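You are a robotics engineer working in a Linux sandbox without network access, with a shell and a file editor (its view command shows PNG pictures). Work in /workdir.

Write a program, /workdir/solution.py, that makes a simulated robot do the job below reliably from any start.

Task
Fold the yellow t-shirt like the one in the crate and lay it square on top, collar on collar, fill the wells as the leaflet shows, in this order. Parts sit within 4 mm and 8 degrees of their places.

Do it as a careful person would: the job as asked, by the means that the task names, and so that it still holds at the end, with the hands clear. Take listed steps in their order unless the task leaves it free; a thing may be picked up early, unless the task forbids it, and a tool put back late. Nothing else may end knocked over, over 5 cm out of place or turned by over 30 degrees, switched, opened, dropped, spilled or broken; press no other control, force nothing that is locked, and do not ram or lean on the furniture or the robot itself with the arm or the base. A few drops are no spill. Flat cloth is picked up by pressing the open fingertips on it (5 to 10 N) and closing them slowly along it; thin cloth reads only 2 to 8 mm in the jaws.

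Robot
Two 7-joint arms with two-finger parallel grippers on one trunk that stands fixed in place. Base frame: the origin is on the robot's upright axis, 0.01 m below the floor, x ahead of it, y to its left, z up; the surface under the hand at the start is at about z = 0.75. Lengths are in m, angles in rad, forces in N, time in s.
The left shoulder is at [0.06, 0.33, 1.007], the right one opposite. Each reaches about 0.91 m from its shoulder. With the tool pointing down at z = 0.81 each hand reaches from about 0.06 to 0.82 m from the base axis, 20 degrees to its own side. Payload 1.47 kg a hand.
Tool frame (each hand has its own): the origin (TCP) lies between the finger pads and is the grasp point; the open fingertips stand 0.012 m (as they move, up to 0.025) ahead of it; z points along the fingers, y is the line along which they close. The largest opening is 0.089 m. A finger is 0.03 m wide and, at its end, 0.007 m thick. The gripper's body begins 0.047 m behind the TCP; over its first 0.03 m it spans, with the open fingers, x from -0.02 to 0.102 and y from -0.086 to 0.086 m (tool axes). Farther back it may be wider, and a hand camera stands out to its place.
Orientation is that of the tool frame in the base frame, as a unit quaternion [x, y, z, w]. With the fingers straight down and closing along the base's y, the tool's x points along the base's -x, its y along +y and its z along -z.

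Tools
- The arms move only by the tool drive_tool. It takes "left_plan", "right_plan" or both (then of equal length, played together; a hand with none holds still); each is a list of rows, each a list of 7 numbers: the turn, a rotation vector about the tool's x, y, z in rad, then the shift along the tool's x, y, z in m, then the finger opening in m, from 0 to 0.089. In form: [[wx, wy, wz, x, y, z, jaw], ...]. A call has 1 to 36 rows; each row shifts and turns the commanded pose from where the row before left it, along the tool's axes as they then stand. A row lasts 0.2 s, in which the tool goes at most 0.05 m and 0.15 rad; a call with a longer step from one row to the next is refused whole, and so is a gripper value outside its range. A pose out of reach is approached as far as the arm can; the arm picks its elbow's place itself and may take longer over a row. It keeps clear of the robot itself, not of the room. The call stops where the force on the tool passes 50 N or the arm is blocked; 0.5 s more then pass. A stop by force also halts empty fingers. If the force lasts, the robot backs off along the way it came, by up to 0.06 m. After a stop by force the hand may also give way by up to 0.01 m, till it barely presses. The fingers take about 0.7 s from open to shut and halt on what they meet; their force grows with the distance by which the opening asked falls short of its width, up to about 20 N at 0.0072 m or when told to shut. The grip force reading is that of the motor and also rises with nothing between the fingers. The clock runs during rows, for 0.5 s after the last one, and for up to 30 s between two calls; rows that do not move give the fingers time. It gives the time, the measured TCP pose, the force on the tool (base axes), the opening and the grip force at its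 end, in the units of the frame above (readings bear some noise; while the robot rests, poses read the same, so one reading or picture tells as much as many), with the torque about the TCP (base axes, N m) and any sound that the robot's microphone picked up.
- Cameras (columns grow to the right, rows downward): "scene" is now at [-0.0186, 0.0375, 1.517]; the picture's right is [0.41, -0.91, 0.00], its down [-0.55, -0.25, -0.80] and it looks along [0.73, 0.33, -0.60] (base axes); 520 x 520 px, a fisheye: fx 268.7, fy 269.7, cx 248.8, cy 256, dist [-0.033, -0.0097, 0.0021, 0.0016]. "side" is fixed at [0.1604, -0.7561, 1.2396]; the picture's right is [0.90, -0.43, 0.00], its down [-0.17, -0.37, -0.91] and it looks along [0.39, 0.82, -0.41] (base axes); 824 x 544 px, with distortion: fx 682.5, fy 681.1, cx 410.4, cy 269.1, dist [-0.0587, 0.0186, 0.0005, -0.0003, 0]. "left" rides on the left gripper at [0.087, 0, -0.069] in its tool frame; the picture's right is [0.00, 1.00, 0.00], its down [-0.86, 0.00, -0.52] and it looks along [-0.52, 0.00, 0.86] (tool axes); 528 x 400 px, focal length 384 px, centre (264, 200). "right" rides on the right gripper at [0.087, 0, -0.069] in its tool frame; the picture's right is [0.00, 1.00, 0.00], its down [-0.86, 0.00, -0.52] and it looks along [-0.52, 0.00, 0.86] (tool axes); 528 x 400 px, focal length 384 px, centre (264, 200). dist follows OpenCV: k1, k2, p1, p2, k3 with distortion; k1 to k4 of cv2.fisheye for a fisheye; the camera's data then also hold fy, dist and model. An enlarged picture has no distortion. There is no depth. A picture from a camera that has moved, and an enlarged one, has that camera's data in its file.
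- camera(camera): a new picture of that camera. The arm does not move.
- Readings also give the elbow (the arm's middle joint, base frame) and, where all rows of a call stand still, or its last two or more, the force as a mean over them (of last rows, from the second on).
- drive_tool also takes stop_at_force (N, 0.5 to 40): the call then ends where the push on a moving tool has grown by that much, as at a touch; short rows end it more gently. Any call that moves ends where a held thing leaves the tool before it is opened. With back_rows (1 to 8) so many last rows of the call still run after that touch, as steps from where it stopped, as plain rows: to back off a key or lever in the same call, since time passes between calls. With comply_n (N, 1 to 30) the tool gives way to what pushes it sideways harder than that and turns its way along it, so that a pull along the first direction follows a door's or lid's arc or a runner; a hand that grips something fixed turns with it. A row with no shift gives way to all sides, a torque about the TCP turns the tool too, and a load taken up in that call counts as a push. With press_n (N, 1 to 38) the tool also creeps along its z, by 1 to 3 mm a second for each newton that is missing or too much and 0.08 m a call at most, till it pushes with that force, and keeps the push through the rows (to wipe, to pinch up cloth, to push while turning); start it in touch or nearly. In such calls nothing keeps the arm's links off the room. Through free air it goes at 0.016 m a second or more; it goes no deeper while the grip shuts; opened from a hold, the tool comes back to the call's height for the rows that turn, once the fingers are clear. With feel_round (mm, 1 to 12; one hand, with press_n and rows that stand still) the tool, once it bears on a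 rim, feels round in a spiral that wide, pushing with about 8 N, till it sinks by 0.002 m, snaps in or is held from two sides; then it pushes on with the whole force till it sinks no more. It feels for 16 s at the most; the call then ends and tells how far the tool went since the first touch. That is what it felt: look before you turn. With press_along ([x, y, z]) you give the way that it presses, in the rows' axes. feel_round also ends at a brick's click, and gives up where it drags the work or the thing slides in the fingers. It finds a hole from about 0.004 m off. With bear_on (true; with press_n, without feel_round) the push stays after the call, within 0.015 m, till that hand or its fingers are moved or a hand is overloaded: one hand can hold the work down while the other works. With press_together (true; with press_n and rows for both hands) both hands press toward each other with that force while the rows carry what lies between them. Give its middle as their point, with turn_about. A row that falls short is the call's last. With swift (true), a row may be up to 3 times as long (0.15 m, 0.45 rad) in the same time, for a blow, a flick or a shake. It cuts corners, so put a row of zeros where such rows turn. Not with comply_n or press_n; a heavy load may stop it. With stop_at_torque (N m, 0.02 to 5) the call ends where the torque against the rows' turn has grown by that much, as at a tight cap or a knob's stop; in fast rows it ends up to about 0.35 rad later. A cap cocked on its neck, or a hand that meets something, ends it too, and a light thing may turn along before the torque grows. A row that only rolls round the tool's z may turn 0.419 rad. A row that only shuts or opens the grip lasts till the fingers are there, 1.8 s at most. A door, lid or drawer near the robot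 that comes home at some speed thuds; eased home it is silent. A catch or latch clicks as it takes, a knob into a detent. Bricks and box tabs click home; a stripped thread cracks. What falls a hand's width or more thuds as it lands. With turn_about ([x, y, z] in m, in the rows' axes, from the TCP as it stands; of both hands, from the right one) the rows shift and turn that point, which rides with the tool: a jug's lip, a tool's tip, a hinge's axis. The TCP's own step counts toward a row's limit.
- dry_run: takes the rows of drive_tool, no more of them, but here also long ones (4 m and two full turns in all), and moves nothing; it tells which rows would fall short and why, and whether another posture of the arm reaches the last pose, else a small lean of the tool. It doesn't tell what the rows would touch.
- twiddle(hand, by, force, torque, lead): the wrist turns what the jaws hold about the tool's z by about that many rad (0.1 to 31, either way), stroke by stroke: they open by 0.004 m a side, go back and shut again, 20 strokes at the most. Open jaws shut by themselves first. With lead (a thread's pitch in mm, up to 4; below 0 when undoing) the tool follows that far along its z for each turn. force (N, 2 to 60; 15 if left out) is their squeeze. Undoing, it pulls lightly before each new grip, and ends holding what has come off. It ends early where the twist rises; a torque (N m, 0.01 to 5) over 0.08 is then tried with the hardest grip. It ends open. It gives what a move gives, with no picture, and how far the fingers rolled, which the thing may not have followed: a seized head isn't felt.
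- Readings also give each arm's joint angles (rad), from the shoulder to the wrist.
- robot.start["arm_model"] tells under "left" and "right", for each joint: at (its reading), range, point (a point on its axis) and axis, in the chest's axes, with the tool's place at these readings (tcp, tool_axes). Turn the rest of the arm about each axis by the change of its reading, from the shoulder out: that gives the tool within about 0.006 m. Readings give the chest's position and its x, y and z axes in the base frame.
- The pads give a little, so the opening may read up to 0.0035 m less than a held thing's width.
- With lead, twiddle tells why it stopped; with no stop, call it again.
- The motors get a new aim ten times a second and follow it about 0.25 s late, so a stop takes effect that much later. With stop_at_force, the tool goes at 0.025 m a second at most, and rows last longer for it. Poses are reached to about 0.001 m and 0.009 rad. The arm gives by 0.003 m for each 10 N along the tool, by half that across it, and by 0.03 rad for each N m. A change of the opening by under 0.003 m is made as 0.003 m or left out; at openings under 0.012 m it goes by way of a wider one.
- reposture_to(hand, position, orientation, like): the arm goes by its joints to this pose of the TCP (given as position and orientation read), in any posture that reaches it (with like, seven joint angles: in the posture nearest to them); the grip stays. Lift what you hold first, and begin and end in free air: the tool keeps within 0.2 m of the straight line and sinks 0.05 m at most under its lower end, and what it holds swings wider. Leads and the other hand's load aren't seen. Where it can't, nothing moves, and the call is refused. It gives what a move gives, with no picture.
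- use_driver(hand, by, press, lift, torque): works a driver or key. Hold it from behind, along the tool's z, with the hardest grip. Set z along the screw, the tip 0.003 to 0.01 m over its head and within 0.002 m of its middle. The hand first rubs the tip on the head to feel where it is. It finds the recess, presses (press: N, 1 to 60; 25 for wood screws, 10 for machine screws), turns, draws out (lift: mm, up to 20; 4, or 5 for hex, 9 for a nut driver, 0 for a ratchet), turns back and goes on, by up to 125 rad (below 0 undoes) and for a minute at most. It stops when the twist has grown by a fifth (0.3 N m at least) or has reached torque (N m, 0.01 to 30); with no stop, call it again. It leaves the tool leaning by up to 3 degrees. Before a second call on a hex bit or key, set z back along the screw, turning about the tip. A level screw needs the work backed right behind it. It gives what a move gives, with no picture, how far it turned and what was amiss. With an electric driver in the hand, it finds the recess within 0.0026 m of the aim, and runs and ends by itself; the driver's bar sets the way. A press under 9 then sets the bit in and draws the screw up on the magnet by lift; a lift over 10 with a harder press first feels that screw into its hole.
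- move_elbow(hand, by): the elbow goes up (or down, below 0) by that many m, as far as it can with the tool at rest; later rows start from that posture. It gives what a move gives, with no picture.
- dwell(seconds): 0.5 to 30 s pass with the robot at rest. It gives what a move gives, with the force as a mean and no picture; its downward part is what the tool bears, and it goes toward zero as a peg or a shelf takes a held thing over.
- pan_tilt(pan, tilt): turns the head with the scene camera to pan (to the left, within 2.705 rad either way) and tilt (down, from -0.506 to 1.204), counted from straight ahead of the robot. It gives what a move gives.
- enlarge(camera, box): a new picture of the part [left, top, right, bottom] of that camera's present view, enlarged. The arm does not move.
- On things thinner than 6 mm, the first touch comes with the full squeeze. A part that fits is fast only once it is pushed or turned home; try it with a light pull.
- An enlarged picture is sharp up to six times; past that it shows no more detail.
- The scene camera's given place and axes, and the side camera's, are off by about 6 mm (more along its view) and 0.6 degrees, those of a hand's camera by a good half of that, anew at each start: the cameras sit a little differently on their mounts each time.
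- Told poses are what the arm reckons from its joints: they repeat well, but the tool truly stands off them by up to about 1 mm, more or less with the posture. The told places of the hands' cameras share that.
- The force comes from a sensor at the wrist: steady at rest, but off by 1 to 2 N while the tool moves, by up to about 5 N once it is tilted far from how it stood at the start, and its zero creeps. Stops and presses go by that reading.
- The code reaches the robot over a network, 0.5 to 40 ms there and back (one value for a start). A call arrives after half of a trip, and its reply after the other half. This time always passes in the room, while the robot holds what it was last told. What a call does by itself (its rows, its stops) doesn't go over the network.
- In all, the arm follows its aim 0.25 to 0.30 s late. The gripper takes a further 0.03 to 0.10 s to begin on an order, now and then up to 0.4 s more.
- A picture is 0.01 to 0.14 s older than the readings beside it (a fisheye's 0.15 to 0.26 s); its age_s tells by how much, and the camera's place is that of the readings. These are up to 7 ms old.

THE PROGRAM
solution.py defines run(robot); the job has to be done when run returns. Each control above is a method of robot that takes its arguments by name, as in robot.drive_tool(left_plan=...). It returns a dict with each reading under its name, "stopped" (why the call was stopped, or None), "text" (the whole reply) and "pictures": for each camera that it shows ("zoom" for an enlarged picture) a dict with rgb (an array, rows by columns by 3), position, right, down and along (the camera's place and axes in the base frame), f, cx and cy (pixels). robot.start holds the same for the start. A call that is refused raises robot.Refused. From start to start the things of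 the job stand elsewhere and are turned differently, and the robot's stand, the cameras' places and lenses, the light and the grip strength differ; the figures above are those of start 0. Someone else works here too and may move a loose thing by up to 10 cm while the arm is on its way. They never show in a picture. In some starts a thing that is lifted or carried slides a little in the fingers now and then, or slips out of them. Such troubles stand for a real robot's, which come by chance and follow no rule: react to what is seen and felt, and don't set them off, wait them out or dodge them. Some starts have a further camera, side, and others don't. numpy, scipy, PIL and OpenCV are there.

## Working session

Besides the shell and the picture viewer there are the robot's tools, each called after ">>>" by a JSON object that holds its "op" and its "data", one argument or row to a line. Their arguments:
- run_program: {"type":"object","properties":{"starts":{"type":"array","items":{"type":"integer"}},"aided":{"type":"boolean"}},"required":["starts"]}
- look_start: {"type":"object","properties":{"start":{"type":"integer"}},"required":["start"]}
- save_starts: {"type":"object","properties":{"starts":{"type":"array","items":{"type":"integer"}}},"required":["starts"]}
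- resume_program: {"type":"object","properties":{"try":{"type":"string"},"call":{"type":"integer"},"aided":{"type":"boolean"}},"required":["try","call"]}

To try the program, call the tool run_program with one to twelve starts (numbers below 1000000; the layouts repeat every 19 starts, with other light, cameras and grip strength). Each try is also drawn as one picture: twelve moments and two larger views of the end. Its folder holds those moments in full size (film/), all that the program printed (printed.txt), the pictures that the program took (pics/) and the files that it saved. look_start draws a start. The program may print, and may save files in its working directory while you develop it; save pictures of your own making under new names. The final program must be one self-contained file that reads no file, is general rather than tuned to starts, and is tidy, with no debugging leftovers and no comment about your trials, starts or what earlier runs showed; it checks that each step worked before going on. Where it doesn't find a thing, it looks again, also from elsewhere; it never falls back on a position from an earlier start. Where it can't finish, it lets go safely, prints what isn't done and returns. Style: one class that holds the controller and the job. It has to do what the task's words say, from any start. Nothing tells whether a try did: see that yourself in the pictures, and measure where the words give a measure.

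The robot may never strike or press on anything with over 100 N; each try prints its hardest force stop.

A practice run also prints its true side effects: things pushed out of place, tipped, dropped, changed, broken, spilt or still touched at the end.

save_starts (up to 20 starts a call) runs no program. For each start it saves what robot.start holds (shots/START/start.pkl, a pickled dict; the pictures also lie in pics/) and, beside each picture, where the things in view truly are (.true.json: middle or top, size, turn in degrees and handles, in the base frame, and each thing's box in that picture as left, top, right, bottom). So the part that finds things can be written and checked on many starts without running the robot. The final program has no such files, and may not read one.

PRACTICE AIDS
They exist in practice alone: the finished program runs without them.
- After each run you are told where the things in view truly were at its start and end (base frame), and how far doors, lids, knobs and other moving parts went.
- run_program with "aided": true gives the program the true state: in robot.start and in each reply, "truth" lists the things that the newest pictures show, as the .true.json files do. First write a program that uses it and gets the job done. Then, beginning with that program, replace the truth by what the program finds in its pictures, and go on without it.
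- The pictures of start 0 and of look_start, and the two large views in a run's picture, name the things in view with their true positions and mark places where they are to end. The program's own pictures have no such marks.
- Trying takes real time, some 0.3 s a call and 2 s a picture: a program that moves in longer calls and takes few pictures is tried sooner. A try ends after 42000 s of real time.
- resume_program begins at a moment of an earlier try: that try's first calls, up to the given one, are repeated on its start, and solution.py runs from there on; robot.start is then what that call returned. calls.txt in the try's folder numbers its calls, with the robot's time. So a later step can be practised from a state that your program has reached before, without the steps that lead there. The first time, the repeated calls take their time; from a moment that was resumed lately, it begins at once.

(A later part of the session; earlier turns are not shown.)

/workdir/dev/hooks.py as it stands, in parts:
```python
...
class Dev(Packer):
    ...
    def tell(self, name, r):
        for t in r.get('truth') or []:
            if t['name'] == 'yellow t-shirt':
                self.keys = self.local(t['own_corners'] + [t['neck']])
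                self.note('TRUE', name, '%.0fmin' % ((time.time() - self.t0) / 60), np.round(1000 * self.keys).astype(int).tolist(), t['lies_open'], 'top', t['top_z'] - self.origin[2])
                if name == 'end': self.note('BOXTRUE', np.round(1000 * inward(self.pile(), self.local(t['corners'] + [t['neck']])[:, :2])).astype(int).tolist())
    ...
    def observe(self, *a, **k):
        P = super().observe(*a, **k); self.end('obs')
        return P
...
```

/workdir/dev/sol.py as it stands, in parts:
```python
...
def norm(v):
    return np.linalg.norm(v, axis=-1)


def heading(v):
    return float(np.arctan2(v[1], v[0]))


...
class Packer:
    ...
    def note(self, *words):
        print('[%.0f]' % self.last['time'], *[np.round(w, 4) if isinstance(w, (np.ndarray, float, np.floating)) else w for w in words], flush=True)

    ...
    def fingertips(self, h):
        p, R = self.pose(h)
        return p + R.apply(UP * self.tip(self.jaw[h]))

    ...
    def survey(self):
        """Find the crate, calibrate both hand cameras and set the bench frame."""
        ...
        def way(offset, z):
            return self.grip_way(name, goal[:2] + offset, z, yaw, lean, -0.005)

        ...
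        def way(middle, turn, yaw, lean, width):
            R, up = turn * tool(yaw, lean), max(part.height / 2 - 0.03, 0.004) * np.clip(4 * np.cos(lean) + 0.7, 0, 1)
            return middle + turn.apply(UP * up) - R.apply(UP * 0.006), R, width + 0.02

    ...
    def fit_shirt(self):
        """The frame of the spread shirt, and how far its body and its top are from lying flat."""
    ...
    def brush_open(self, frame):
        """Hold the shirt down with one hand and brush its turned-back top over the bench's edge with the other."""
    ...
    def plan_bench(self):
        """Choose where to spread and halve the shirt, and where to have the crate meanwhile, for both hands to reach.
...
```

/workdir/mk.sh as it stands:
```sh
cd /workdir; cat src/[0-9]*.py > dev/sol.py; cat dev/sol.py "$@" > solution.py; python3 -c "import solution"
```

>>> {"op": "run_program", "data": {
  "starts": [3000,3001,3002,3003,3004,3005,3006,3007,3008,3009,3010,3011]
}}

```text
start 3000: the program ran to its end; ended at 926 s after 581 calls; force stops 0; side effects: none; picture: runs/052_start3000/film.png
truly, at the start (base frame, m): yellow t-shirt middle [0.631, 0.654, 0.772], its own corners (two of the hem, then the upper outer ends) [[0.571, 0.647, 0.752], [0.61, 0.685, 0.748], [0.631, 0.619, 0.747], [0.67, 0.795, 0.753]], the middle of its top edge [0.68, 0.68, 0.748], 20% lying open; coffee tin middle [0.498, -0.072, 0.794], turned 155.0 degrees; honey jar middle [0.585, 0.289, 0.779], turned 122.0 degrees; nut tin middle [0.47, 0.091, 0.774], turned 50.0 degrees; soap carton middle [0.568, -0.242, 0.781], turned 159.0 degrees; gift crate middle [0.703, 0.005, 0.764], turned -88.0 degrees; folded yellow t-shirt middle [0.698, 0.055, 0.764], turned -88.0 degrees
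truly, at the end (base frame, m): yellow t-shirt middle [0.688, 0.058, 0.785], its own corners (two of the hem, then the upper outer ends) [[0.807, 0.151, 0.791], [0.753, 0.033, 0.783], [0.733, 0.102, 0.78], [0.729, 0.025, 0.787]], the middle of its top edge [0.807, 0.059, 0.779], 30% lying open; coffee tin middle [0.596, -0.128, 0.802], turned 140.0 degrees; honey jar middle [0.667, -0.125, 0.787], turned 93.0 degrees; nut tin middle [0.74, -0.124, 0.782], turned -10.0 degrees; soap carton middle [0.813, -0.121, 0.789], turned -178.0 degrees
The crate is packed.

start 3001: the program ran to its end; ended at 860 s after 566 calls; force stops 0; side effects: none; picture: runs/052_start3001/film.png
truly, at the start (base frame, m): yellow t-shirt middle [0.765, 0.374, 0.762], its own corners (two of the hem, then the upper outer ends) [[0.713, 0.346, 0.741], [0.734, 0.395, 0.737], [0.778, 0.342, 0.737], [0.75, 0.519, 0.742]], the middle of its top edge [0.801, 0.416, 0.737], 20% lying open; coffee tin middle [0.542, -0.307, 0.783], turned -84.0 degrees; honey jar middle [0.545, -0.045, 0.768], turned -33.0 degrees; nut tin middle [0.521, -0.49, 0.764], turned -94.0 degrees; soap carton middle [0.53, -0.183, 0.771], turned 57.0 degrees
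truly, at the end (base frame, m): yellow t-shirt middle [0.74, -0.209, 0.776], its own corners (two of the hem, then the upper outer ends) [[0.855, -0.164, 0.774], [0.83, -0.252, 0.773], [0.778, -0.195, 0.769], [0.762, -0.237, 0.78]], the middle of its top edge [0.857, -0.208, 0.772], 27% lying open; coffee tin middle [0.629, -0.383, 0.791], turned -99.0 degrees; honey jar middle [0.7, -0.39, 0.776], turned -64.0 degrees; nut tin middle [0.771, -0.397, 0.772], turned -80.0 degrees; soap carton middle [0.844, -0.404, 0.779], turned -5.0 degrees
The crate is packed.

start 3002: the program ran to its end; ended at 840 s after 558 calls; force stops 0; side effects: none; picture: runs/052_start3002/film.png
truly, at the start (base frame, m): yellow t-shirt middle [0.575, 0.616, 0.774], its own corners (two of the hem, then the upper outer ends) [[0.525, 0.582, 0.753], [0.542, 0.634, 0.749], [0.591, 0.585, 0.749], [0.545, 0.759, 0.755]], the middle of its top edge [0.607, 0.661, 0.749], 21% lying open; coffee tin middle [0.451, -0.128, 0.795], turned -78.0 degrees; honey jar middle [0.466, 0.19, 0.78], turned 127.0 degrees; nut tin middle [0.476, -0.235, 0.776], turned -69.0 degrees; soap carton middle [0.588, -0.361, 0.783], turned -87.0 degrees
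truly, at the end (base frame, m): yellow t-shirt middle [0.664, 0.005, 0.788], its own corners (two of the hem, then the upper outer ends) [[0.769, 0.071, 0.786], [0.798, -0.021, 0.784], [0.69, 0.054, 0.792], [0.678, -0.054, 0.79]], the middle of its top edge [0.771, 0.012, 0.783], 29% lying open; coffee tin middle [0.582, -0.181, 0.803], turned -79.0 degrees; honey jar middle [0.653, -0.176, 0.788], turned 97.0 degrees; nut tin middle [0.725, -0.167, 0.784], turned -19.0 degrees; soap carton middle [0.797, -0.161, 0.791], turned 5.0 degrees
The crate is packed.

start 3003: the program ran to its end; ended at 1025 s after 649 calls; force stops 0; side effects: none; picture: runs/052_start3003/film.png
truly, at the start (base frame, m): yellow t-shirt middle [0.558, 0.772, 0.761], its own corners (two of the hem, then the upper outer ends) [[0.511, 0.736, 0.74], [0.525, 0.788, 0.736], [0.576, 0.743, 0.735], [0.52, 0.913, 0.742]], the middle of its top edge [0.587, 0.82, 0.736], 20% lying open; coffee tin middle [0.46, 0.071, 0.782], turned -86.0 degrees; honey jar middle [0.518, 0.491, 0.767], turned -10.0 degrees; nut tin middle [0.436, -0.067, 0.762], turned 78.0 degrees; soap carton middle [0.466, 0.167, 0.769], turned -174.0 degrees; gift crate middle [0.66, 0.201, 0.752], turned -85.0 degrees; folded yellow t-shirt middle [0.653, 0.251, 0.753], turned -85.0 degrees
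truly, at the end (base frame, m): yellow t-shirt middle [0.643, 0.245, 0.775], its own corners (two of the hem, then the upper outer ends) [[0.746, 0.263, 0.773], [0.759, 0.212, 0.773], [0.689, 0.297, 0.772], [0.651, 0.2, 0.779]], the middle of its top edge [0.752, 0.251, 0.772], 27% lying open; coffee tin middle [0.56, 0.063, 0.79], turned -84.0 degrees; honey jar middle [0.631, 0.068, 0.775], turned -56.0 degrees; nut tin middle [0.704, 0.072, 0.77], turned 107.0 degrees; soap carton middle [0.776, 0.078, 0.777], turned -176.0 degrees
Trying again: the fingers do not get round the coffee tin
The crate is packed.

start 3004: the program ran to its end; ended at 848 s after 566 calls; force stops 0; side effects: none; picture: runs/052_start3004/film.png
truly, at the start (base frame, m): yellow t-shirt middle [0.602, 0.454, 0.775], its own corners (two of the hem, then the upper outer ends) [[0.548, 0.428, 0.754], [0.572, 0.476, 0.75], [0.614, 0.421, 0.749], [0.592, 0.599, 0.755]], the middle of its top edge [0.64, 0.494, 0.75], 20% lying open; coffee tin middle [0.542, -0.254, 0.796], turned 74.0 degrees; honey jar middle [0.542, 0.045, 0.781], turned -117.0 degrees; nut tin middle [0.546, -0.369, 0.776], turned -167.0 degrees; soap carton middle [0.532, -0.102, 0.783], turned -70.0 degrees
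truly, at the end (base frame, m): yellow t-shirt middle [0.74, -0.115, 0.789], its own corners (two of the hem, then the upper outer ends) [[0.85, -0.095, 0.79], [0.819, -0.138, 0.786], [0.723, -0.063, 0.788], [0.767, -0.157, 0.796]], the middle of its top edge [0.855, -0.123, 0.785], 28% lying open; coffee tin middle [0.654, -0.304, 0.804], turned 75.0 degrees; honey jar middle [0.726, -0.302, 0.789], turned -146.0 degrees; nut tin middle [0.799, -0.3, 0.784], turned -167.0 degrees; soap carton middle [0.87, -0.298, 0.791], turned -178.0 degrees
The crate is packed.

start 3005: the program ran to its end; ended at 1905 s after 1216 calls; force stops 0; side effects: none; picture: runs/052_start3005/film.png
truly, at the start (base frame, m): yellow t-shirt middle [0.744, 0.413, 0.762], its own corners (two of the hem, then the upper outer ends) [[0.687, 0.395, 0.741], [0.718, 0.439, 0.737], [0.75, 0.378, 0.737], [0.757, 0.558, 0.743]], the middle of its top edge [0.787, 0.447, 0.737], 20% lying open; coffee tin middle [0.545, -0.289, 0.783], turned 40.0 degrees; honey jar middle [0.542, 0.006, 0.768], turned -80.0 degrees; nut tin middle [0.617, -0.496, 0.764], turned 163.0 degrees; soap carton middle [0.553, -0.129, 0.771], turned -69.0 degrees; folded yellow t-shirt middle [0.76, -0.182, 0.754], turned -91.0 degrees; gift crate middle [0.762, -0.231, 0.754], turned -91.0 degrees
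truly, at the end (base frame, m): yellow t-shirt middle [0.749, -0.183, 0.777], its own corners (two of the hem, then the upper outer ends) [[0.869, -0.131, 0.774], [0.82, -0.194, 0.777], [0.762, -0.177, 0.774], [0.753, -0.223, 0.778]], the middle of its top edge [0.863, -0.179, 0.771], 28% lying open; coffee tin middle [0.655, -0.358, 0.791], turned 14.0 degrees; honey jar middle [0.727, -0.358, 0.776], turned -54.0 degrees; nut tin middle [0.798, -0.359, 0.772], turned 178.0 degrees; soap carton middle [0.871, -0.359, 0.779], turned 180.0 degrees
Trying again: the left arm falls short
Trying again: stopped in row 6 (right hand): the held thing left the tool; the commanded pose is now the measured one
Trying again: stopped in row 5 (right hand): the held thing left the tool; the commanded pose is now the measured one
The crate is packed.

start 3006: the program ran to its end; ended at 1399 s after 920 calls; force stops 0; side effects: none; picture: runs/052_start3006/film.png
truly, at the start (base frame, m): yellow t-shirt middle [0.252, 0.736, 0.775], its own corners (two of the hem, then the upper outer ends) [[0.214, 0.69, 0.754], [0.215, 0.744, 0.75], [0.276, 0.712, 0.749], [0.181, 0.864, 0.755]], the middle of its top edge [0.269, 0.789, 0.75], 20% lying open; coffee tin middle [0.815, 0.014, 0.796], turned 116.0 degrees; honey jar middle [0.475, 0.403, 0.781], turned 33.0 degrees; nut tin middle [0.612, 0.112, 0.776], turned 122.0 degrees; soap carton middle [0.434, 0.317, 0.783], turned 46.0 degrees
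truly, at the end (base frame, m): yellow t-shirt middle [0.661, 0.337, 0.79], its own corners (two of the hem, then the upper outer ends) [[0.694, 0.46, 0.791], [0.708, 0.357, 0.785], [0.641, 0.37, 0.781], [0.731, 0.321, 0.79]], the middle of its top edge [0.769, 0.391, 0.779], 27% lying open; coffee tin middle [0.703, 0.133, 0.804], turned 121.0 degrees; honey jar middle [0.759, 0.179, 0.789], turned 49.0 degrees; nut tin middle [0.815, 0.225, 0.784], turned -146.0 degrees; soap carton middle [0.871, 0.272, 0.791], turned 40.0 degrees
Trying again: stopped in row 13 (left hand): the held thing left the tool; the commanded pose is now the measured one
The crate is packed.

start 3007: the program ran to its end; ended at 862 s after 572 calls; force stops 0; side effects: none; picture: runs/052_start3007/film.png
truly, at the start (base frame, m): yellow t-shirt middle [0.538, 0.395, 0.768], its own corners (two of the hem, then the upper outer ends) [[0.483, 0.374, 0.747], [0.511, 0.419, 0.743], [0.547, 0.361, 0.742], [0.542, 0.541, 0.748]], the middle of its top edge [0.58, 0.431, 0.743], 21% lying open; coffee tin middle [0.506, -0.328, 0.789], turned 65.0 degrees; honey jar middle [0.484, -0.128, 0.774], turned -164.0 degrees; nut tin middle [0.595, -0.529, 0.769], turned 84.0 degrees; soap carton middle [0.477, -0.244, 0.776], turned -68.0 degrees; folded yellow t-shirt middle [0.708, -0.233, 0.76], turned -88.0 degrees; gift crate middle [0.713, -0.282, 0.759], turned -87.0 degrees
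truly, at the end (base frame, m): yellow t-shirt middle [0.698, -0.227, 0.781], its own corners (two of the hem, then the upper outer ends) [[0.811, -0.195, 0.78], [0.797, -0.252, 0.785], [0.748, -0.19, 0.775], [0.717, -0.257, 0.782]], the middle of its top edge [0.804, -0.222, 0.783], 29% lying open; coffee tin middle [0.615, -0.412, 0.797], turned 51.0 degrees; honey jar middle [0.687, -0.408, 0.782], turned 157.0 degrees; nut tin middle [0.759, -0.403, 0.777], turned 100.0 degrees; soap carton middle [0.832, -0.398, 0.784], turned 4.0 degrees
The crate is packed.

start 3008: the program ran to its end; ended at 630 s after 436 calls; force stops 0; side effects: farm tee on the floor; picture: runs/052_start3008/film.png
truly, at the start (base frame, m): yellow t-shirt middle [0.707, 0.258, 0.769], its own corners (two of the hem, then the upper outer ends) [[0.65, 0.239, 0.748], [0.679, 0.284, 0.744], [0.714, 0.224, 0.744], [0.714, 0.404, 0.75]], the middle of its top edge [0.749, 0.294, 0.744], 20% lying open; coffee tin middle [0.548, -0.483, 0.79], turned -23.0 degrees; honey jar middle [0.667, -0.151, 0.775], turned -42.0 degrees; nut tin middle [0.555, -0.688, 0.771], turned 153.0 degrees; soap carton middle [0.566, -0.401, 0.778], turned -131.0 degrees; folded yellow t-shirt middle [0.769, -0.394, 0.761], turned -92.0 degrees
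truly, at the end (base frame, m): yellow t-shirt middle [0.473, 0.205, 0.024], its own corners (two of the hem, then the upper outer ends) [[0.57, 0.256, 0.007], [0.377, 0.122, 0.011], [0.447, 0.064, 0.004], [0.435, 0.41, 0.007]], the middle of its top edge [0.498, 0.205, 0.009], 27% lying open; coffee tin middle [0.543, -0.484, 0.79], turned -14.0 degrees; honey jar middle [0.65, -0.696, 0.775], turned -87.0 degrees; nut tin middle [0.555, -0.688, 0.771], turned 153.0 degrees; soap carton middle [0.543, -0.572, 0.778], turned 178.0 degrees
Trying again: the shirt is nowhere in sight
Trying again: the shirt is nowhere in sight
Trying again: the shirt is nowhere in sight
Stopped: the shirt is nowhere in sight
Trying again: the fingers do not get a hold on the crate
Not packed: shirt, coffee tin, honey jar, nut tin, soap carton

start 3009: the program ran to its end; ended at 762 s after 505 calls; force stops 0; side effects: none; picture: runs/052_start3009/film.png
truly, at the start (base frame, m): yellow t-shirt middle [0.672, 0.414, 0.767], its own corners (two of the hem, then the upper outer ends) [[0.614, 0.402, 0.746], [0.648, 0.443, 0.742], [0.676, 0.38, 0.741], [0.697, 0.558, 0.747]], the middle of its top edge [0.718, 0.445, 0.742], 20% lying open; coffee tin middle [0.489, -0.328, 0.788], turned -93.0 degrees; honey jar middle [0.54, 0.057, 0.773], turned 136.0 degrees; nut tin middle [0.514, -0.475, 0.768], turned -77.0 degrees; soap carton middle [0.506, -0.25, 0.775], turned 104.0 degrees; folded yellow t-shirt middle [0.714, -0.161, 0.759], turned -88.0 degrees; gift crate middle [0.719, -0.21, 0.758], turned -88.0 degrees
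truly, at the end (base frame, m): yellow t-shirt middle [0.703, -0.154, 0.78], its own corners (two of the hem, then the upper outer ends) [[0.827, -0.123, 0.778], [0.781, -0.178, 0.779], [0.743, -0.1, 0.779], [0.732, -0.192, 0.78]], the middle of its top edge [0.812, -0.139, 0.782], 28% lying open; coffee tin middle [0.616, -0.345, 0.796], turned -108.0 degrees; honey jar middle [0.688, -0.342, 0.781], turned 106.0 degrees; nut tin middle [0.761, -0.339, 0.776], turned -62.0 degrees; soap carton middle [0.834, -0.336, 0.783], turned -177.0 degrees
The crate is packed.

start 3010: the program ran to its end; ended at 1097 s after 773 calls; force stops 0; side effects: none; picture: runs/052_start3010/film.png
truly, at the start (base frame, m): yellow t-shirt middle [0.677, 0.432, 0.776], its own corners (two of the hem, then the upper outer ends) [[0.619, 0.421, 0.755], [0.654, 0.462, 0.751], [0.68, 0.398, 0.75], [0.706, 0.576, 0.756]], the middle of its top edge [0.724, 0.462, 0.751], 20% lying open; coffee tin middle [0.507, -0.034, 0.797], turned 165.0 degrees; honey jar middle [0.474, -0.312, 0.782], turned 176.0 degrees; nut tin middle [0.489, -0.451, 0.777], turned 61.0 degrees; soap carton middle [0.504, -0.11, 0.784], turned -134.0 degrees; gift crate middle [0.706, -0.203, 0.767], turned -91.0 degrees; folded yellow t-shirt middle [0.704, -0.153, 0.768], turned -92.0 degrees
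truly, at the end (base frame, m): yellow t-shirt middle [0.696, -0.113, 0.79], its own corners (two of the hem, then the upper outer ends) [[0.768, -0.121, 0.783], [0.794, -0.152, 0.787], [0.692, -0.093, 0.782], [0.699, -0.163, 0.789]], the middle of its top edge [0.81, -0.122, 0.787], 27% lying open; coffee tin middle [0.591, -0.283, 0.805], turned 137.0 degrees; honey jar middle [0.662, -0.289, 0.79], turned -45.0 degrees; nut tin middle [0.734, -0.296, 0.785], turned 87.0 degrees; soap carton middle [0.807, -0.303, 0.792], turned 175.0 degrees
Trying again: stopped in row 5 (right hand): the held thing left the tool; the commanded pose is now the measured one
Trying again: the honey jar does not go into its well
The crate is packed.

start 3011: the program ran to its end; ended at 855 s after 557 calls; force stops 0; side effects: none; picture: runs/052_start3011/film.png
truly, at the start (base frame, m): yellow t-shirt middle [0.637, 0.626, 0.769], its own corners (two of the hem, then the upper outer ends) [[0.583, 0.601, 0.749], [0.608, 0.649, 0.745], [0.648, 0.593, 0.744], [0.632, 0.772, 0.75]], the middle of its top edge [0.676, 0.665, 0.745], 21% lying open; coffee tin middle [0.424, -0.133, 0.791], turned 98.0 degrees; honey jar middle [0.449, 0.153, 0.776], turned 46.0 degrees; nut tin middle [0.531, -0.368, 0.771], turned -81.0 degrees; soap carton middle [0.481, 0.053, 0.778], turned 53.0 degrees
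truly, at the end (base frame, m): yellow t-shirt middle [0.668, -0.025, 0.784], its own corners (two of the hem, then the upper outer ends) [[0.78, 0.032, 0.786], [0.733, -0.045, 0.78], [0.715, 0.018, 0.777], [0.691, -0.054, 0.782]], the middle of its top edge [0.781, -0.035, 0.779], 28% lying open; coffee tin middle [0.559, -0.198, 0.799], turned 81.0 degrees; honey jar middle [0.632, -0.203, 0.784], turned 0.0 degrees; nut tin middle [0.704, -0.208, 0.779], turned -68.0 degrees; soap carton middle [0.777, -0.214, 0.786], turned -3.0 degrees
The crate is packed.
```

```bash
cd /workdir; cat dev/raw.py; python dev/fin.py 'runs/052_*' 4 || cat dev/fin.py
```

```text
"""raw.py RUN start first last cols [pattern] : montage of the program's own pictures"""
import sys,glob,cv2,numpy as np
run,s,a,b,cols=sys.argv[1],sys.argv[2],*map(int,sys.argv[3:6]);pat=sys.argv[6] if len(sys.argv)>6 else '*';step=int(sys.argv[7]) if len(sys.argv)>7 else 1
F=[f for f in sorted(glob.glob(f'/workdir/runs/{run}_start{s}/pics/*_{pat}.png'),key=lambda f:int(f.split('/')[-1].split('_')[0])) if a<=int(f.split('/')[-1].split('_')[0])<=b][::step]
w=1900//cols;h=w*400//528;ims=[]
for f in F:
    im=cv2.resize(cv2.imread(f),(w,h),interpolation=cv2.INTER_AREA);cv2.putText(im,f.split('/')[-1][:-4],(3,14),0,0.5,(255,0,255),2);ims.append(im)
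ims+=[0*ims[0]]*(-len(ims)%cols)
cv2.imwrite('/workdir/tmp/a.png',np.vstack([np.hstack(ims[i:i+cols]) for i in range(0,len(ims),cols)]))
"""fin.py RUNGLOB cols : the pile before and after, rectified, from the program's own pictures (clean runs)"""
import sys,glob,json,cv2,numpy as np
sys.path.insert(0,'/workdir/dev')
from sol import *
def shot(f):
    j=json.load(open(f[:-3]+'json'))
    return dict(hand='left',rgb=cv2.imread(f)[...,::-1].copy(),f=j['f'],position=np.array(j['position']),centre=np.array([j['cx'],j['cy']])-0.5,axes=np.array([j['right'],j['down'],j['along']]).T)
class R: start={}
cols=int(sys.argv[2]);cell=0.32*cols/1900;ims=[]
for pat in sys.argv[1].split(','):
  for d in sorted(glob.glob('/workdir/runs/'+pat)):
    if 'is packed' not in open(d+'/printed.txt').read()+''.join(open(f).read() for f in glob.glob(d+'/log.txt')): continue
    F=sorted([f for f in glob.glob(d+'/pics/*t.png')],key=lambda f:int(f.split('/')[-1].split('_')[0]));S=[shot(f) for f in F]
    b=Packer(R);best=None
    for i in range(len(S)-1):      # the two looks at the pile meet 0.45 ahead of both cameras
        a,c=[s['position']+0.45*s['axes'][:,2] for s in S[i:i+2]]
        if norm(a-c)<0.012 and 0.2<S[i]['axes'][:,0]@S[i+1]['axes'][:,0]<0.55 and abs(S[i]['axes'][2,2]-S[i+1]['axes'][2,2])<0.15: best=i,(a+c)/2
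    i,p=best;b.origin=p-[0,0,0.043];sh=S[i:i+2]
    b.crate=b.find_crate(sh,np.array([0,-0.05,0.]),0.08,1.0,0.003)[0];b.crate=b.find_crate(sh,b.crate,0.012,0.024,0.001)[0]
    XY=outward(b.pile(),grid((-0.17,-0.16),(0.17,0.16),cell));tot=cnt=0
    for s in sh:
        w=b.sample(s,cv2.distanceTransform(np.pad(b.unhidden(s)[1:-1,1:-1],1).astype(np.uint8),cv2.DIST_L2,3),at(XY,0.04)).astype(float)**10
        tot=tot+w[...,None]*b.sample(s,s['rgb'],at(XY,0.04));cnt=cnt+w
    im=np.ascontiguousarray((tot/np.maximum(cnt,1e-9)[...,None]).astype(np.uint8)[::-1,::-1,::-1])
    for m,c in ((0,(0,160,0)),(0.025,(0,0,255))):
        cv2.rectangle(im,*[((np.array([0.16,0.17])+s*(np.array(PILE[:1:-1])/2+m))/cell).astype(int).tolist() for s in(-1,1)],c,1)
    cv2.putText(im,d.split('start')[-1],(3,16),0,0.6,(255,0,255),2);ims.append(im)
ims+=[0*ims[0]]*(-len(ims)%cols)
cv2.imwrite('/workdir/tmp/a.png',np.vstack([np.hstack(ims[i:i+cols]) for i in range(0,len(ims),cols)]))Traceback (most recent call last):
  File "/workdir/dev/fin.py", line 28, in <module>
    ims+=[0*ims[0]]*(-len(ims)%cols)
            ~~~^^^
IndexError: list index out of range
```

```bash
cd /workdir && python dev/fin.py '052_*' 4
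```

```text
(no output)
```

View /workdir/tmp/a.png

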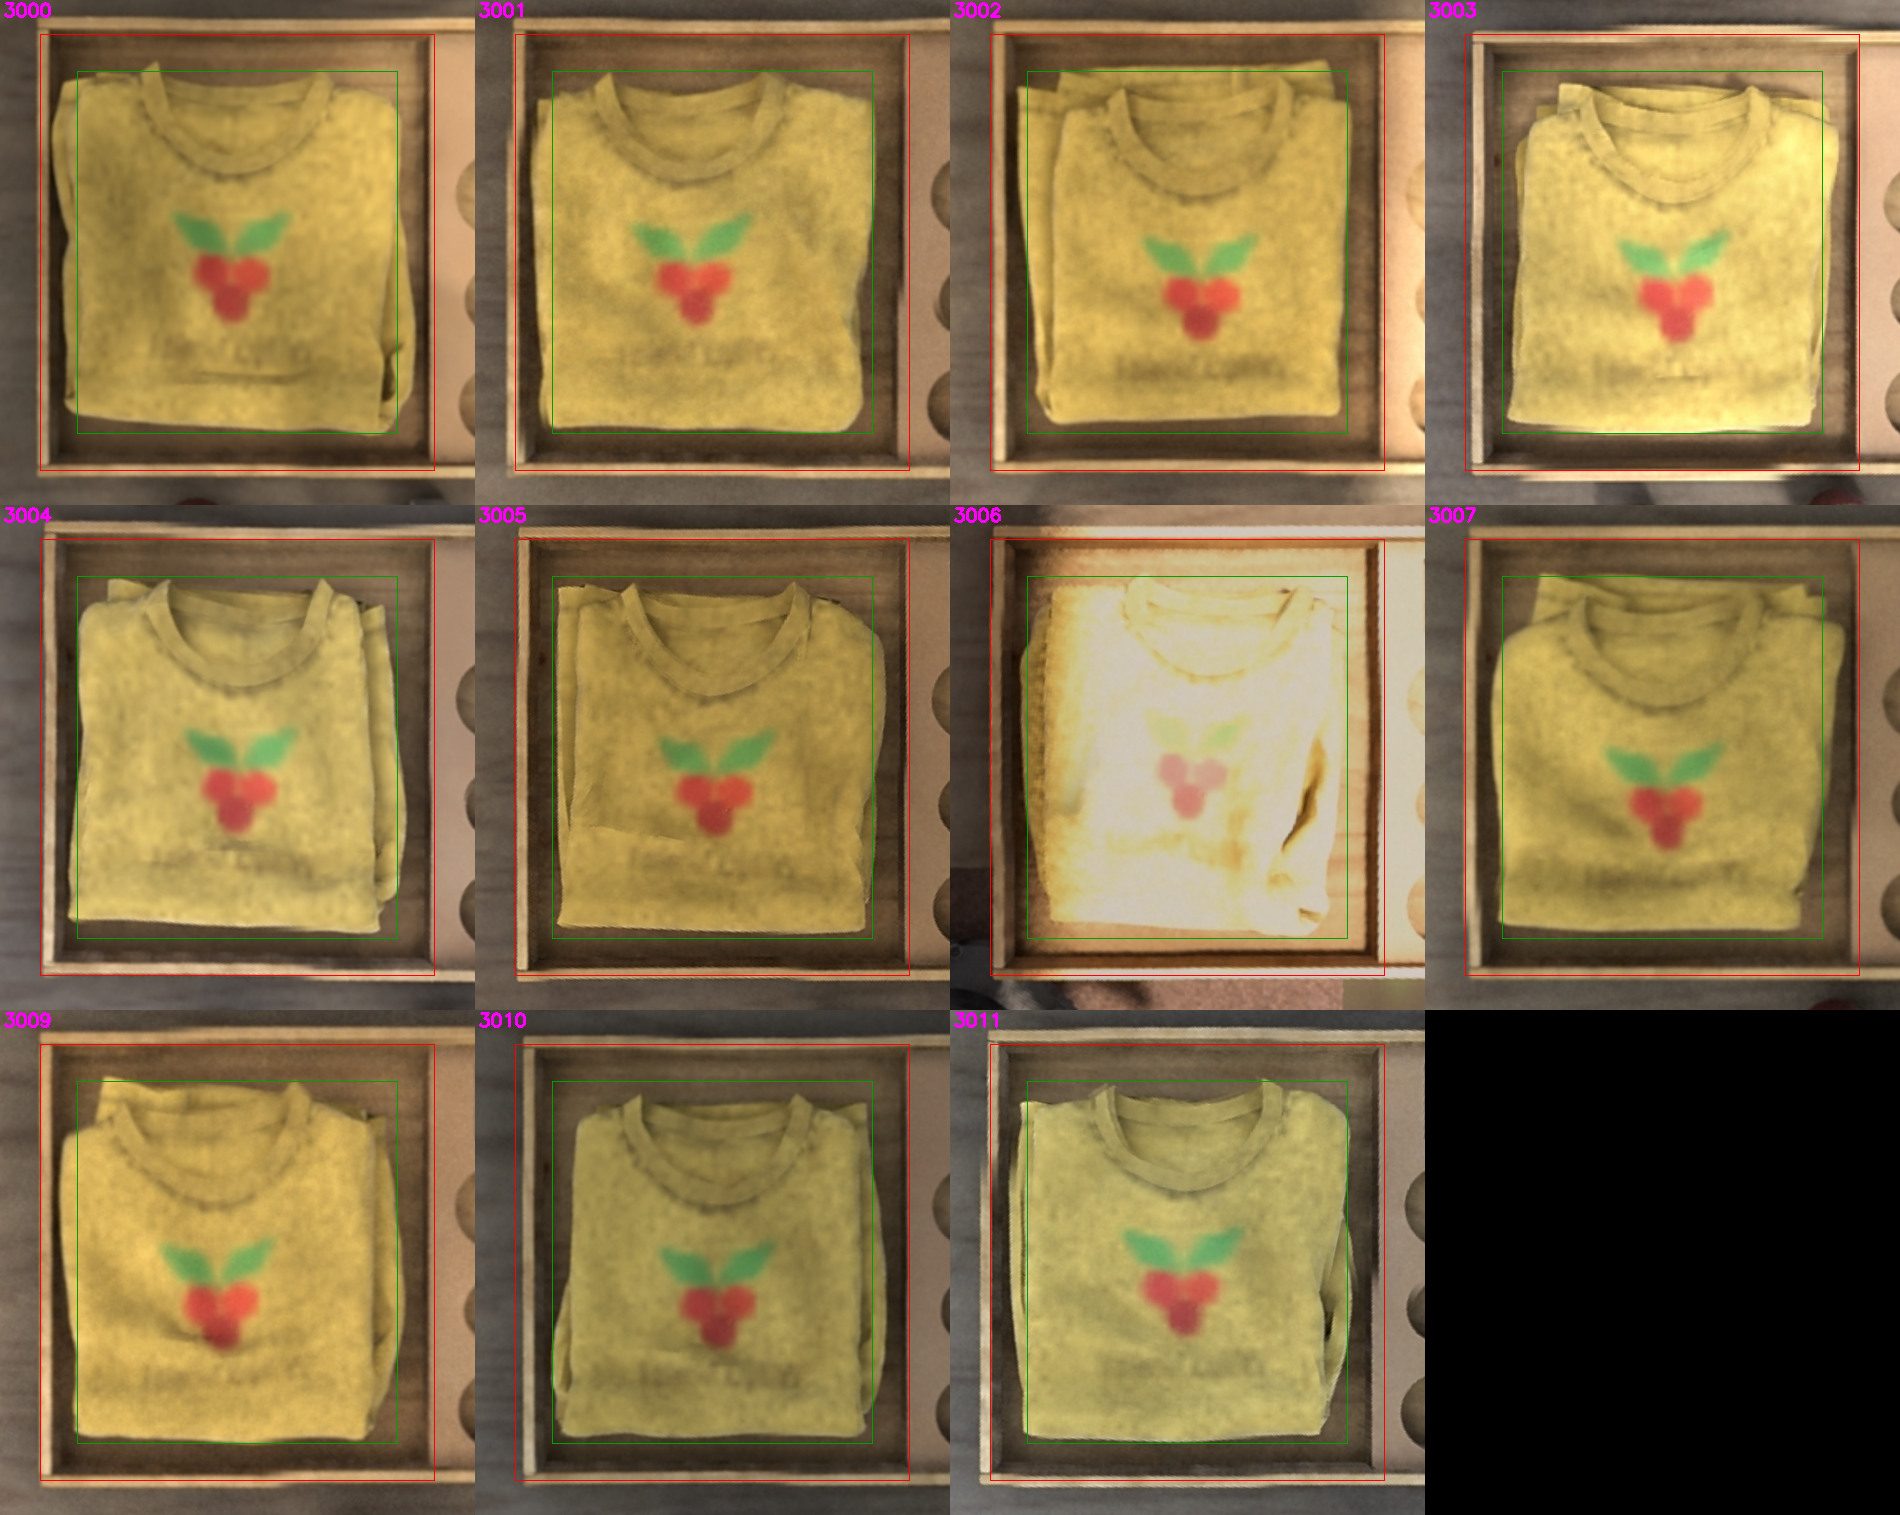

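```bash
cd /workdir && cat dev/map.sh; bash dev/map.sh 052 3008 | cut -c1-1500; python dev/raw.py 052 3008 95 260 6
```

```text
cd /workdir/runs/$1_start$2; paste -d: <(ls pics | grep png | grep -v '^000' | sort -n | sed 's/.png//') <(grep -E 'camera|enlarge' calls.txt | awk '{print $1"@"int($2)}') | sed -n "${3:-1},${4:-999}p" | tr '\n' ' '
007_right:6@10 012_right:10@17 020_left:16@27 025_left:20@31 028_left:23@33 033_left:27@38 038_left:31@42 041_left:34@45 049_right:40@54 054_right:44@59 058_right:48@61 063_right:52@66 068_right:56@71 072_right:60@74 080_right:66@84 088_left:72@95 092_left:76@99 098_right:81@104 101_right:84@106 105_right:87@108 108_right:90@110 113_right:94@118 118_right:98@125 122_right:101@131 137_right:114@151 142_right:118@158 145_right:121@162 164_left:137@190 168_left:141@193 183_left:153@220 187_left:157@225 197_zoom:166@245 210_left:177@263 214_left:181@268 227_zoom:192@291 239_left:203@308 243_left:207@311 269_left:231@350 272_left:234@352 281_left:242@366 284_left:245@368 296_zoom:256@390 308_left:267@410 312_left:271@413 337_left:294@452 340_left:297@454 348_right:305@464 352_right:309@469 355_right:312@471 358_right:315@473 362_right:318@476 367_left:323@484 371_left:327@487 379_right:335@497 384_right:339@503 387_right:342@505 390_right:345@507 393_right:348@509 398_left:353@519 402_left:357@522 411_right:365@531 415_right:369@537 418_right:372@539 421_right:375@541 424_right:378@543 429_left:383@553 434_left:387@557 442_right:395@566 455_right:407@589 459_right:411@594 462_right:414@596 465_right:417@598 468_right:420@600 481_right:432@622 
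```

View /workdir/tmp/a.png

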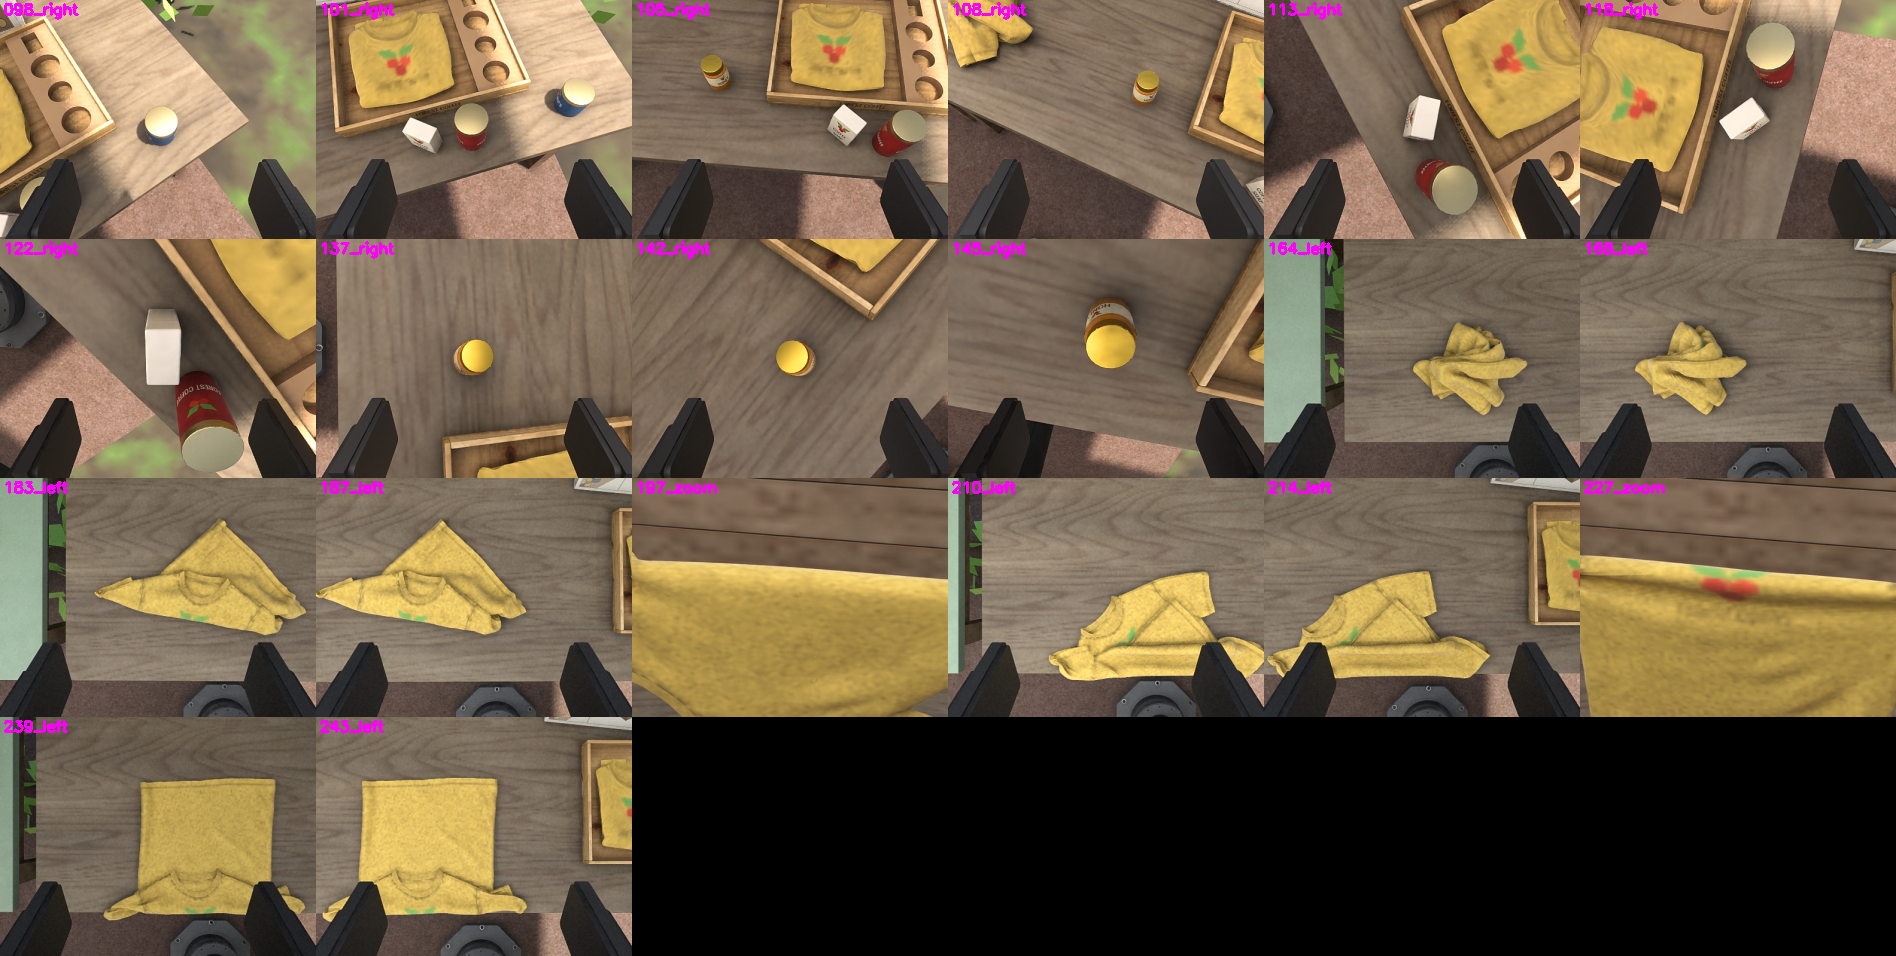

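```bash
cd /workdir && python dev/raw.py 052 3008 243 340 4
```

```text
(no output)
```

View /workdir/tmp/a.png

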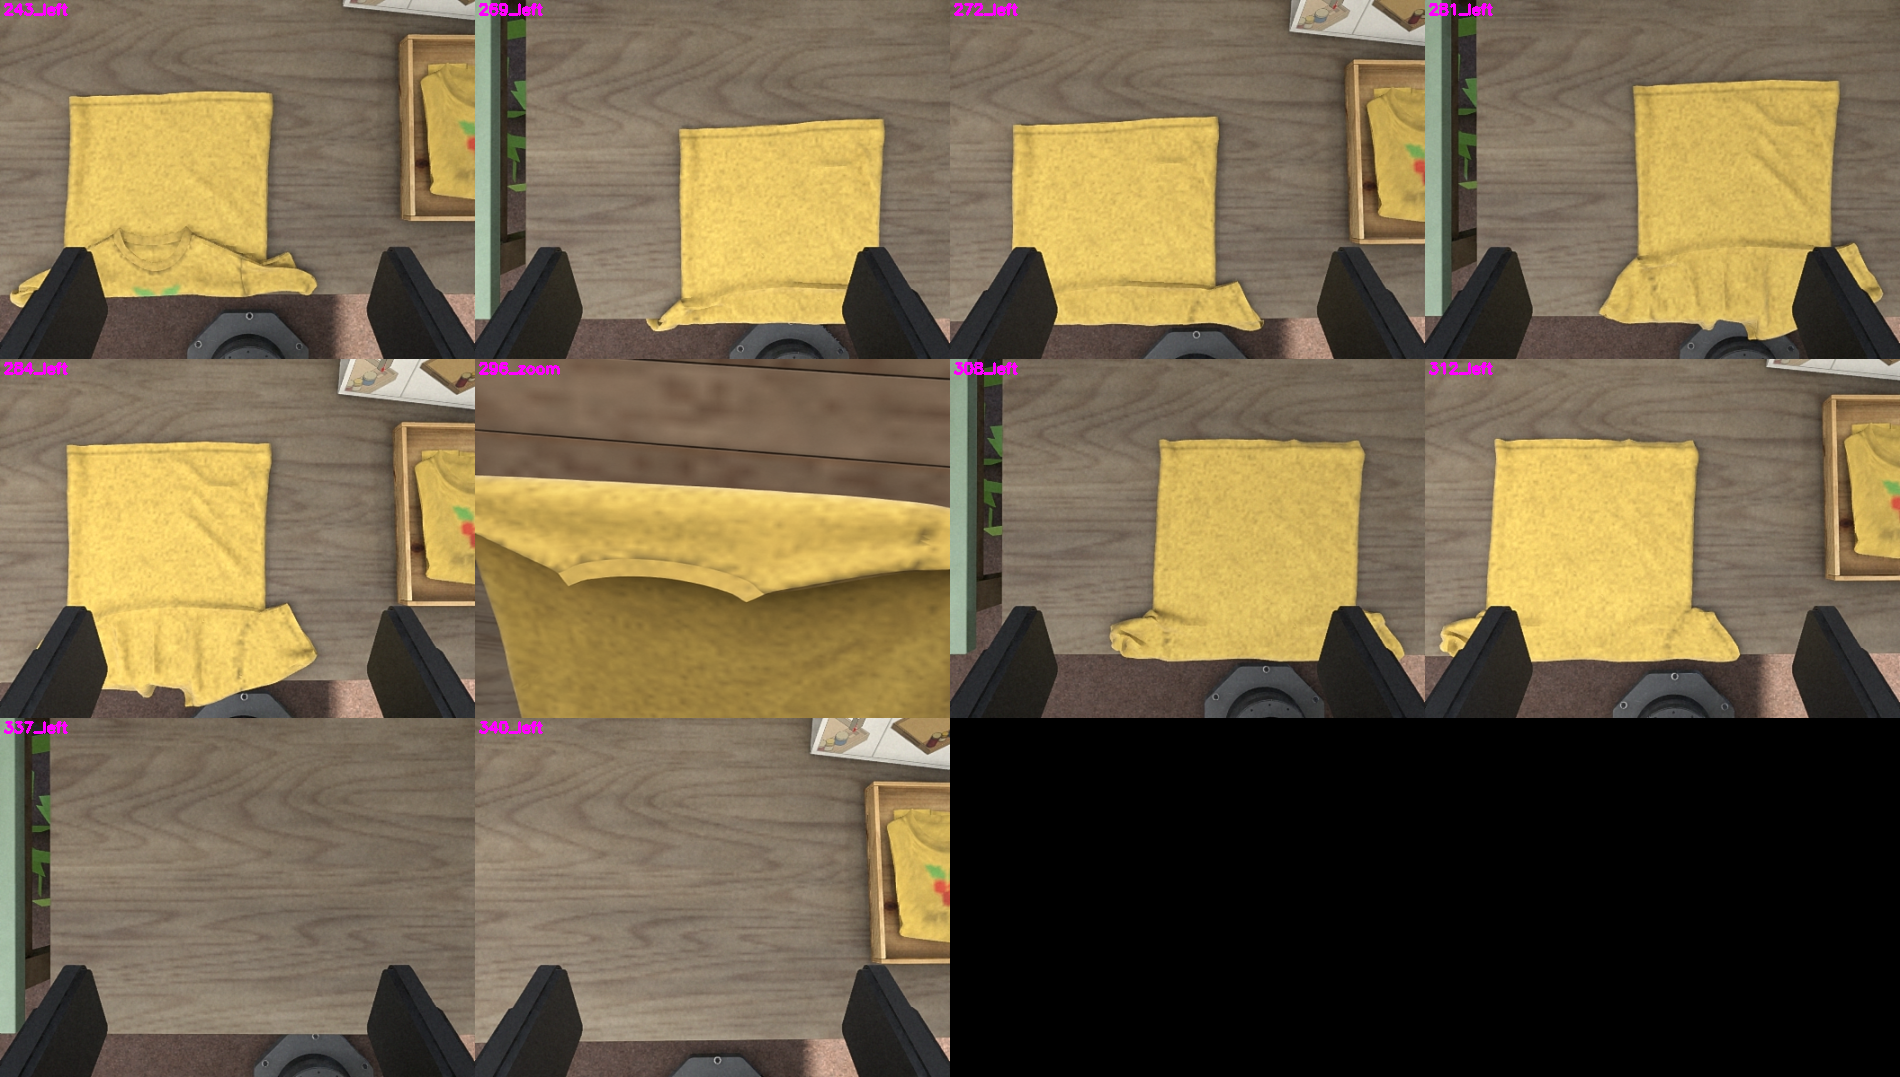

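```bash
cd /workdir && sed -n 270,296p runs/052_start3008/calls.txt | cut -c1-150; cat dev/d9.py | head -30; cat dev/tail.py
```

```text
270 413.3 s drive_tool
271 413.3 s camera
272 416.5 s reposture_to
273 418.5 s drive_tool
274 420.8 s reposture_to
275 422.7 s drive_tool
276 425.7 s drive_tool
277 427.1 s drive_tool
278 430.0 s reposture_to
279 431.1 s drive_tool
280 433.5 s drive_tool
281 434.2 s drive_tool
282 435.8 s reposture_to
283 436.9 s drive_tool
284 439.1 s drive_tool
285 440.2 s drive_tool
286 441.2 s dwell
287 442.8 s drive_tool
288 445.8 s reposture_to
289 446.9 s drive_tool
290 447.6 s drive_tool
291 450.1 s reposture_to
292 451.7 s drive_tool
293 452.5 s drive_tool
294 452.5 s camera
295 453.8 s drive_tool
296 454.5 s drive_tool

class D9(Dev):
    def zoom(self, name, point):
        point = self.axes.apply(point) + self.origin; way = point - [0, 0, 1.52]
        self.robot.pan_tilt(pan=heading(way), tilt=float(np.arctan2(-way[2], norm(way[:2]))))
        r = self.robot.enlarge(camera='scene', box=[165, 185, 345, 325]); self.count += 1
        cv2.imwrite('z%02d_%s.png' % (self.count, name), r['pictures']['zoom']['rgb'][..., ::-1]); self.tell(name, r)
    def ft(self, h):
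        self.note('FT', self.fingertips(h), self.axes.inv().apply(self.last[h + '_wrist_force']), self.axes.inv().apply(self.last[h + '_ft_torque']), self.pose(h)[1].apply([0, 1, 0])[2])
def run(robot):
    b = D9(robot); b.restore('048_start2011/o01_obs.pkl')
    frame, body, top = b.fit_shirt(); b.note('FIT', frame, body, top)
    b.brush_open(frame); b.zoom('brushed', np.array([0.1, 0.3, 0]))
    b.slide_cloth(outward(frame, [-0.09, 0]), np.array([0.38, max(frame[1], b.line - 0.02)]), -frame[2])
    b.observe((0.24, b.line)); b.note('FIT', *b.fit_shirt())
_run = run
def run(robot):
    import sys, traceback
    out = sys.stdout
    sys.stdout = open('log.txt', 'w')
    try:
        _run(robot)
    except Exception:
        traceback.print_exc(file=sys.stdout); print(repr(sys.exc_info()[1]), file=out)
    finally:
        sys.stdout.close(); sys.stdout = out
```

```bash
cd /workdir && cat > dev/d10.py <<'E'

class D9(Dev):
    watch = False
    def zoom(self, name, point=None):
        point = self.axes.apply([0.08, self.line, 0]) + self.origin; way = point - [0, 0, 1.52]
        if self.count < 3: self.robot.pan_tilt(pan=heading(way), tilt=float(np.arctan2(-way[2], norm(way[:2]))))
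        r = self.robot.enlarge(camera='scene', box=[135, 165, 375, 345]); self.count += 1
        cv2.imwrite('z%02d_%s.png' % (self.count, name), r['pictures']['zoom']['rgb'][..., ::-1]); self.tell(name, r)
    def move(self, ways, *a, **k):
        r = super().move(ways, *a, **k)
        if self.watch: self.note('at', {h: np.round(self.fingertips(h), 3).tolist() for h in ways}); self.zoom('m')
        return r
def run(robot):
    b = D9(robot); b.survey(); b.plan_bench(); b.observe((0.2, b.line))
    frame, body, top = b.fit_shirt(); b.note('FIT', frame, body, top)
    b.zoom('a'); b.watch = True
    b.brush_open(frame); b.watch = False
    for i in range(4): robot.dwell(seconds=1.0); b.zoom('w')
E
sh mk.sh dev/hooks.py dev/d10.py dev/tail.py
```

```text
(no output)
```

>>> {"op": "resume_program", "data": {
  "try": "052_start3008",
  "call": 271,
  "aided": true
}}

```text
start 3008: the program ran to its end; ended at 551 s after 112 calls; force stops 0; side effects: none; picture: runs/053_start3008/film.png
truly, at the start (base frame, m): yellow t-shirt middle [0.707, 0.258, 0.769], its own corners (two of the hem, then the upper outer ends) [[0.65, 0.239, 0.748], [0.679, 0.284, 0.744], [0.714, 0.224, 0.744], [0.714, 0.404, 0.75]], the middle of its top edge [0.749, 0.294, 0.744], 20% lying open; coffee tin middle [0.548, -0.483, 0.79], turned -23.0 degrees; honey jar middle [0.667, -0.151, 0.775], turned -42.0 degrees; nut tin middle [0.555, -0.688, 0.771], turned 153.0 degrees; soap carton middle [0.566, -0.401, 0.778], turned -131.0 degrees; folded yellow t-shirt middle [0.769, -0.394, 0.761], turned -92.0 degrees
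truly, at the end (base frame, m): yellow t-shirt middle [0.631, 0.154, 0.741], its own corners (two of the hem, then the upper outer ends) [[0.881, 0.308, 0.75], [0.861, -0.028, 0.745], [0.488, -0.094, 0.743], [0.525, 0.403, 0.75]], the middle of its top edge [0.497, 0.171, 0.655], 79% lying open; coffee tin middle [0.548, -0.483, 0.79], turned -23.0 degrees; honey jar middle [0.65, -0.696, 0.775], turned -87.0 degrees; nut tin middle [0.555, -0.688, 0.771], turned 153.0 degrees; soap carton middle [0.543, -0.572, 0.778], turned 178.0 degrees
```

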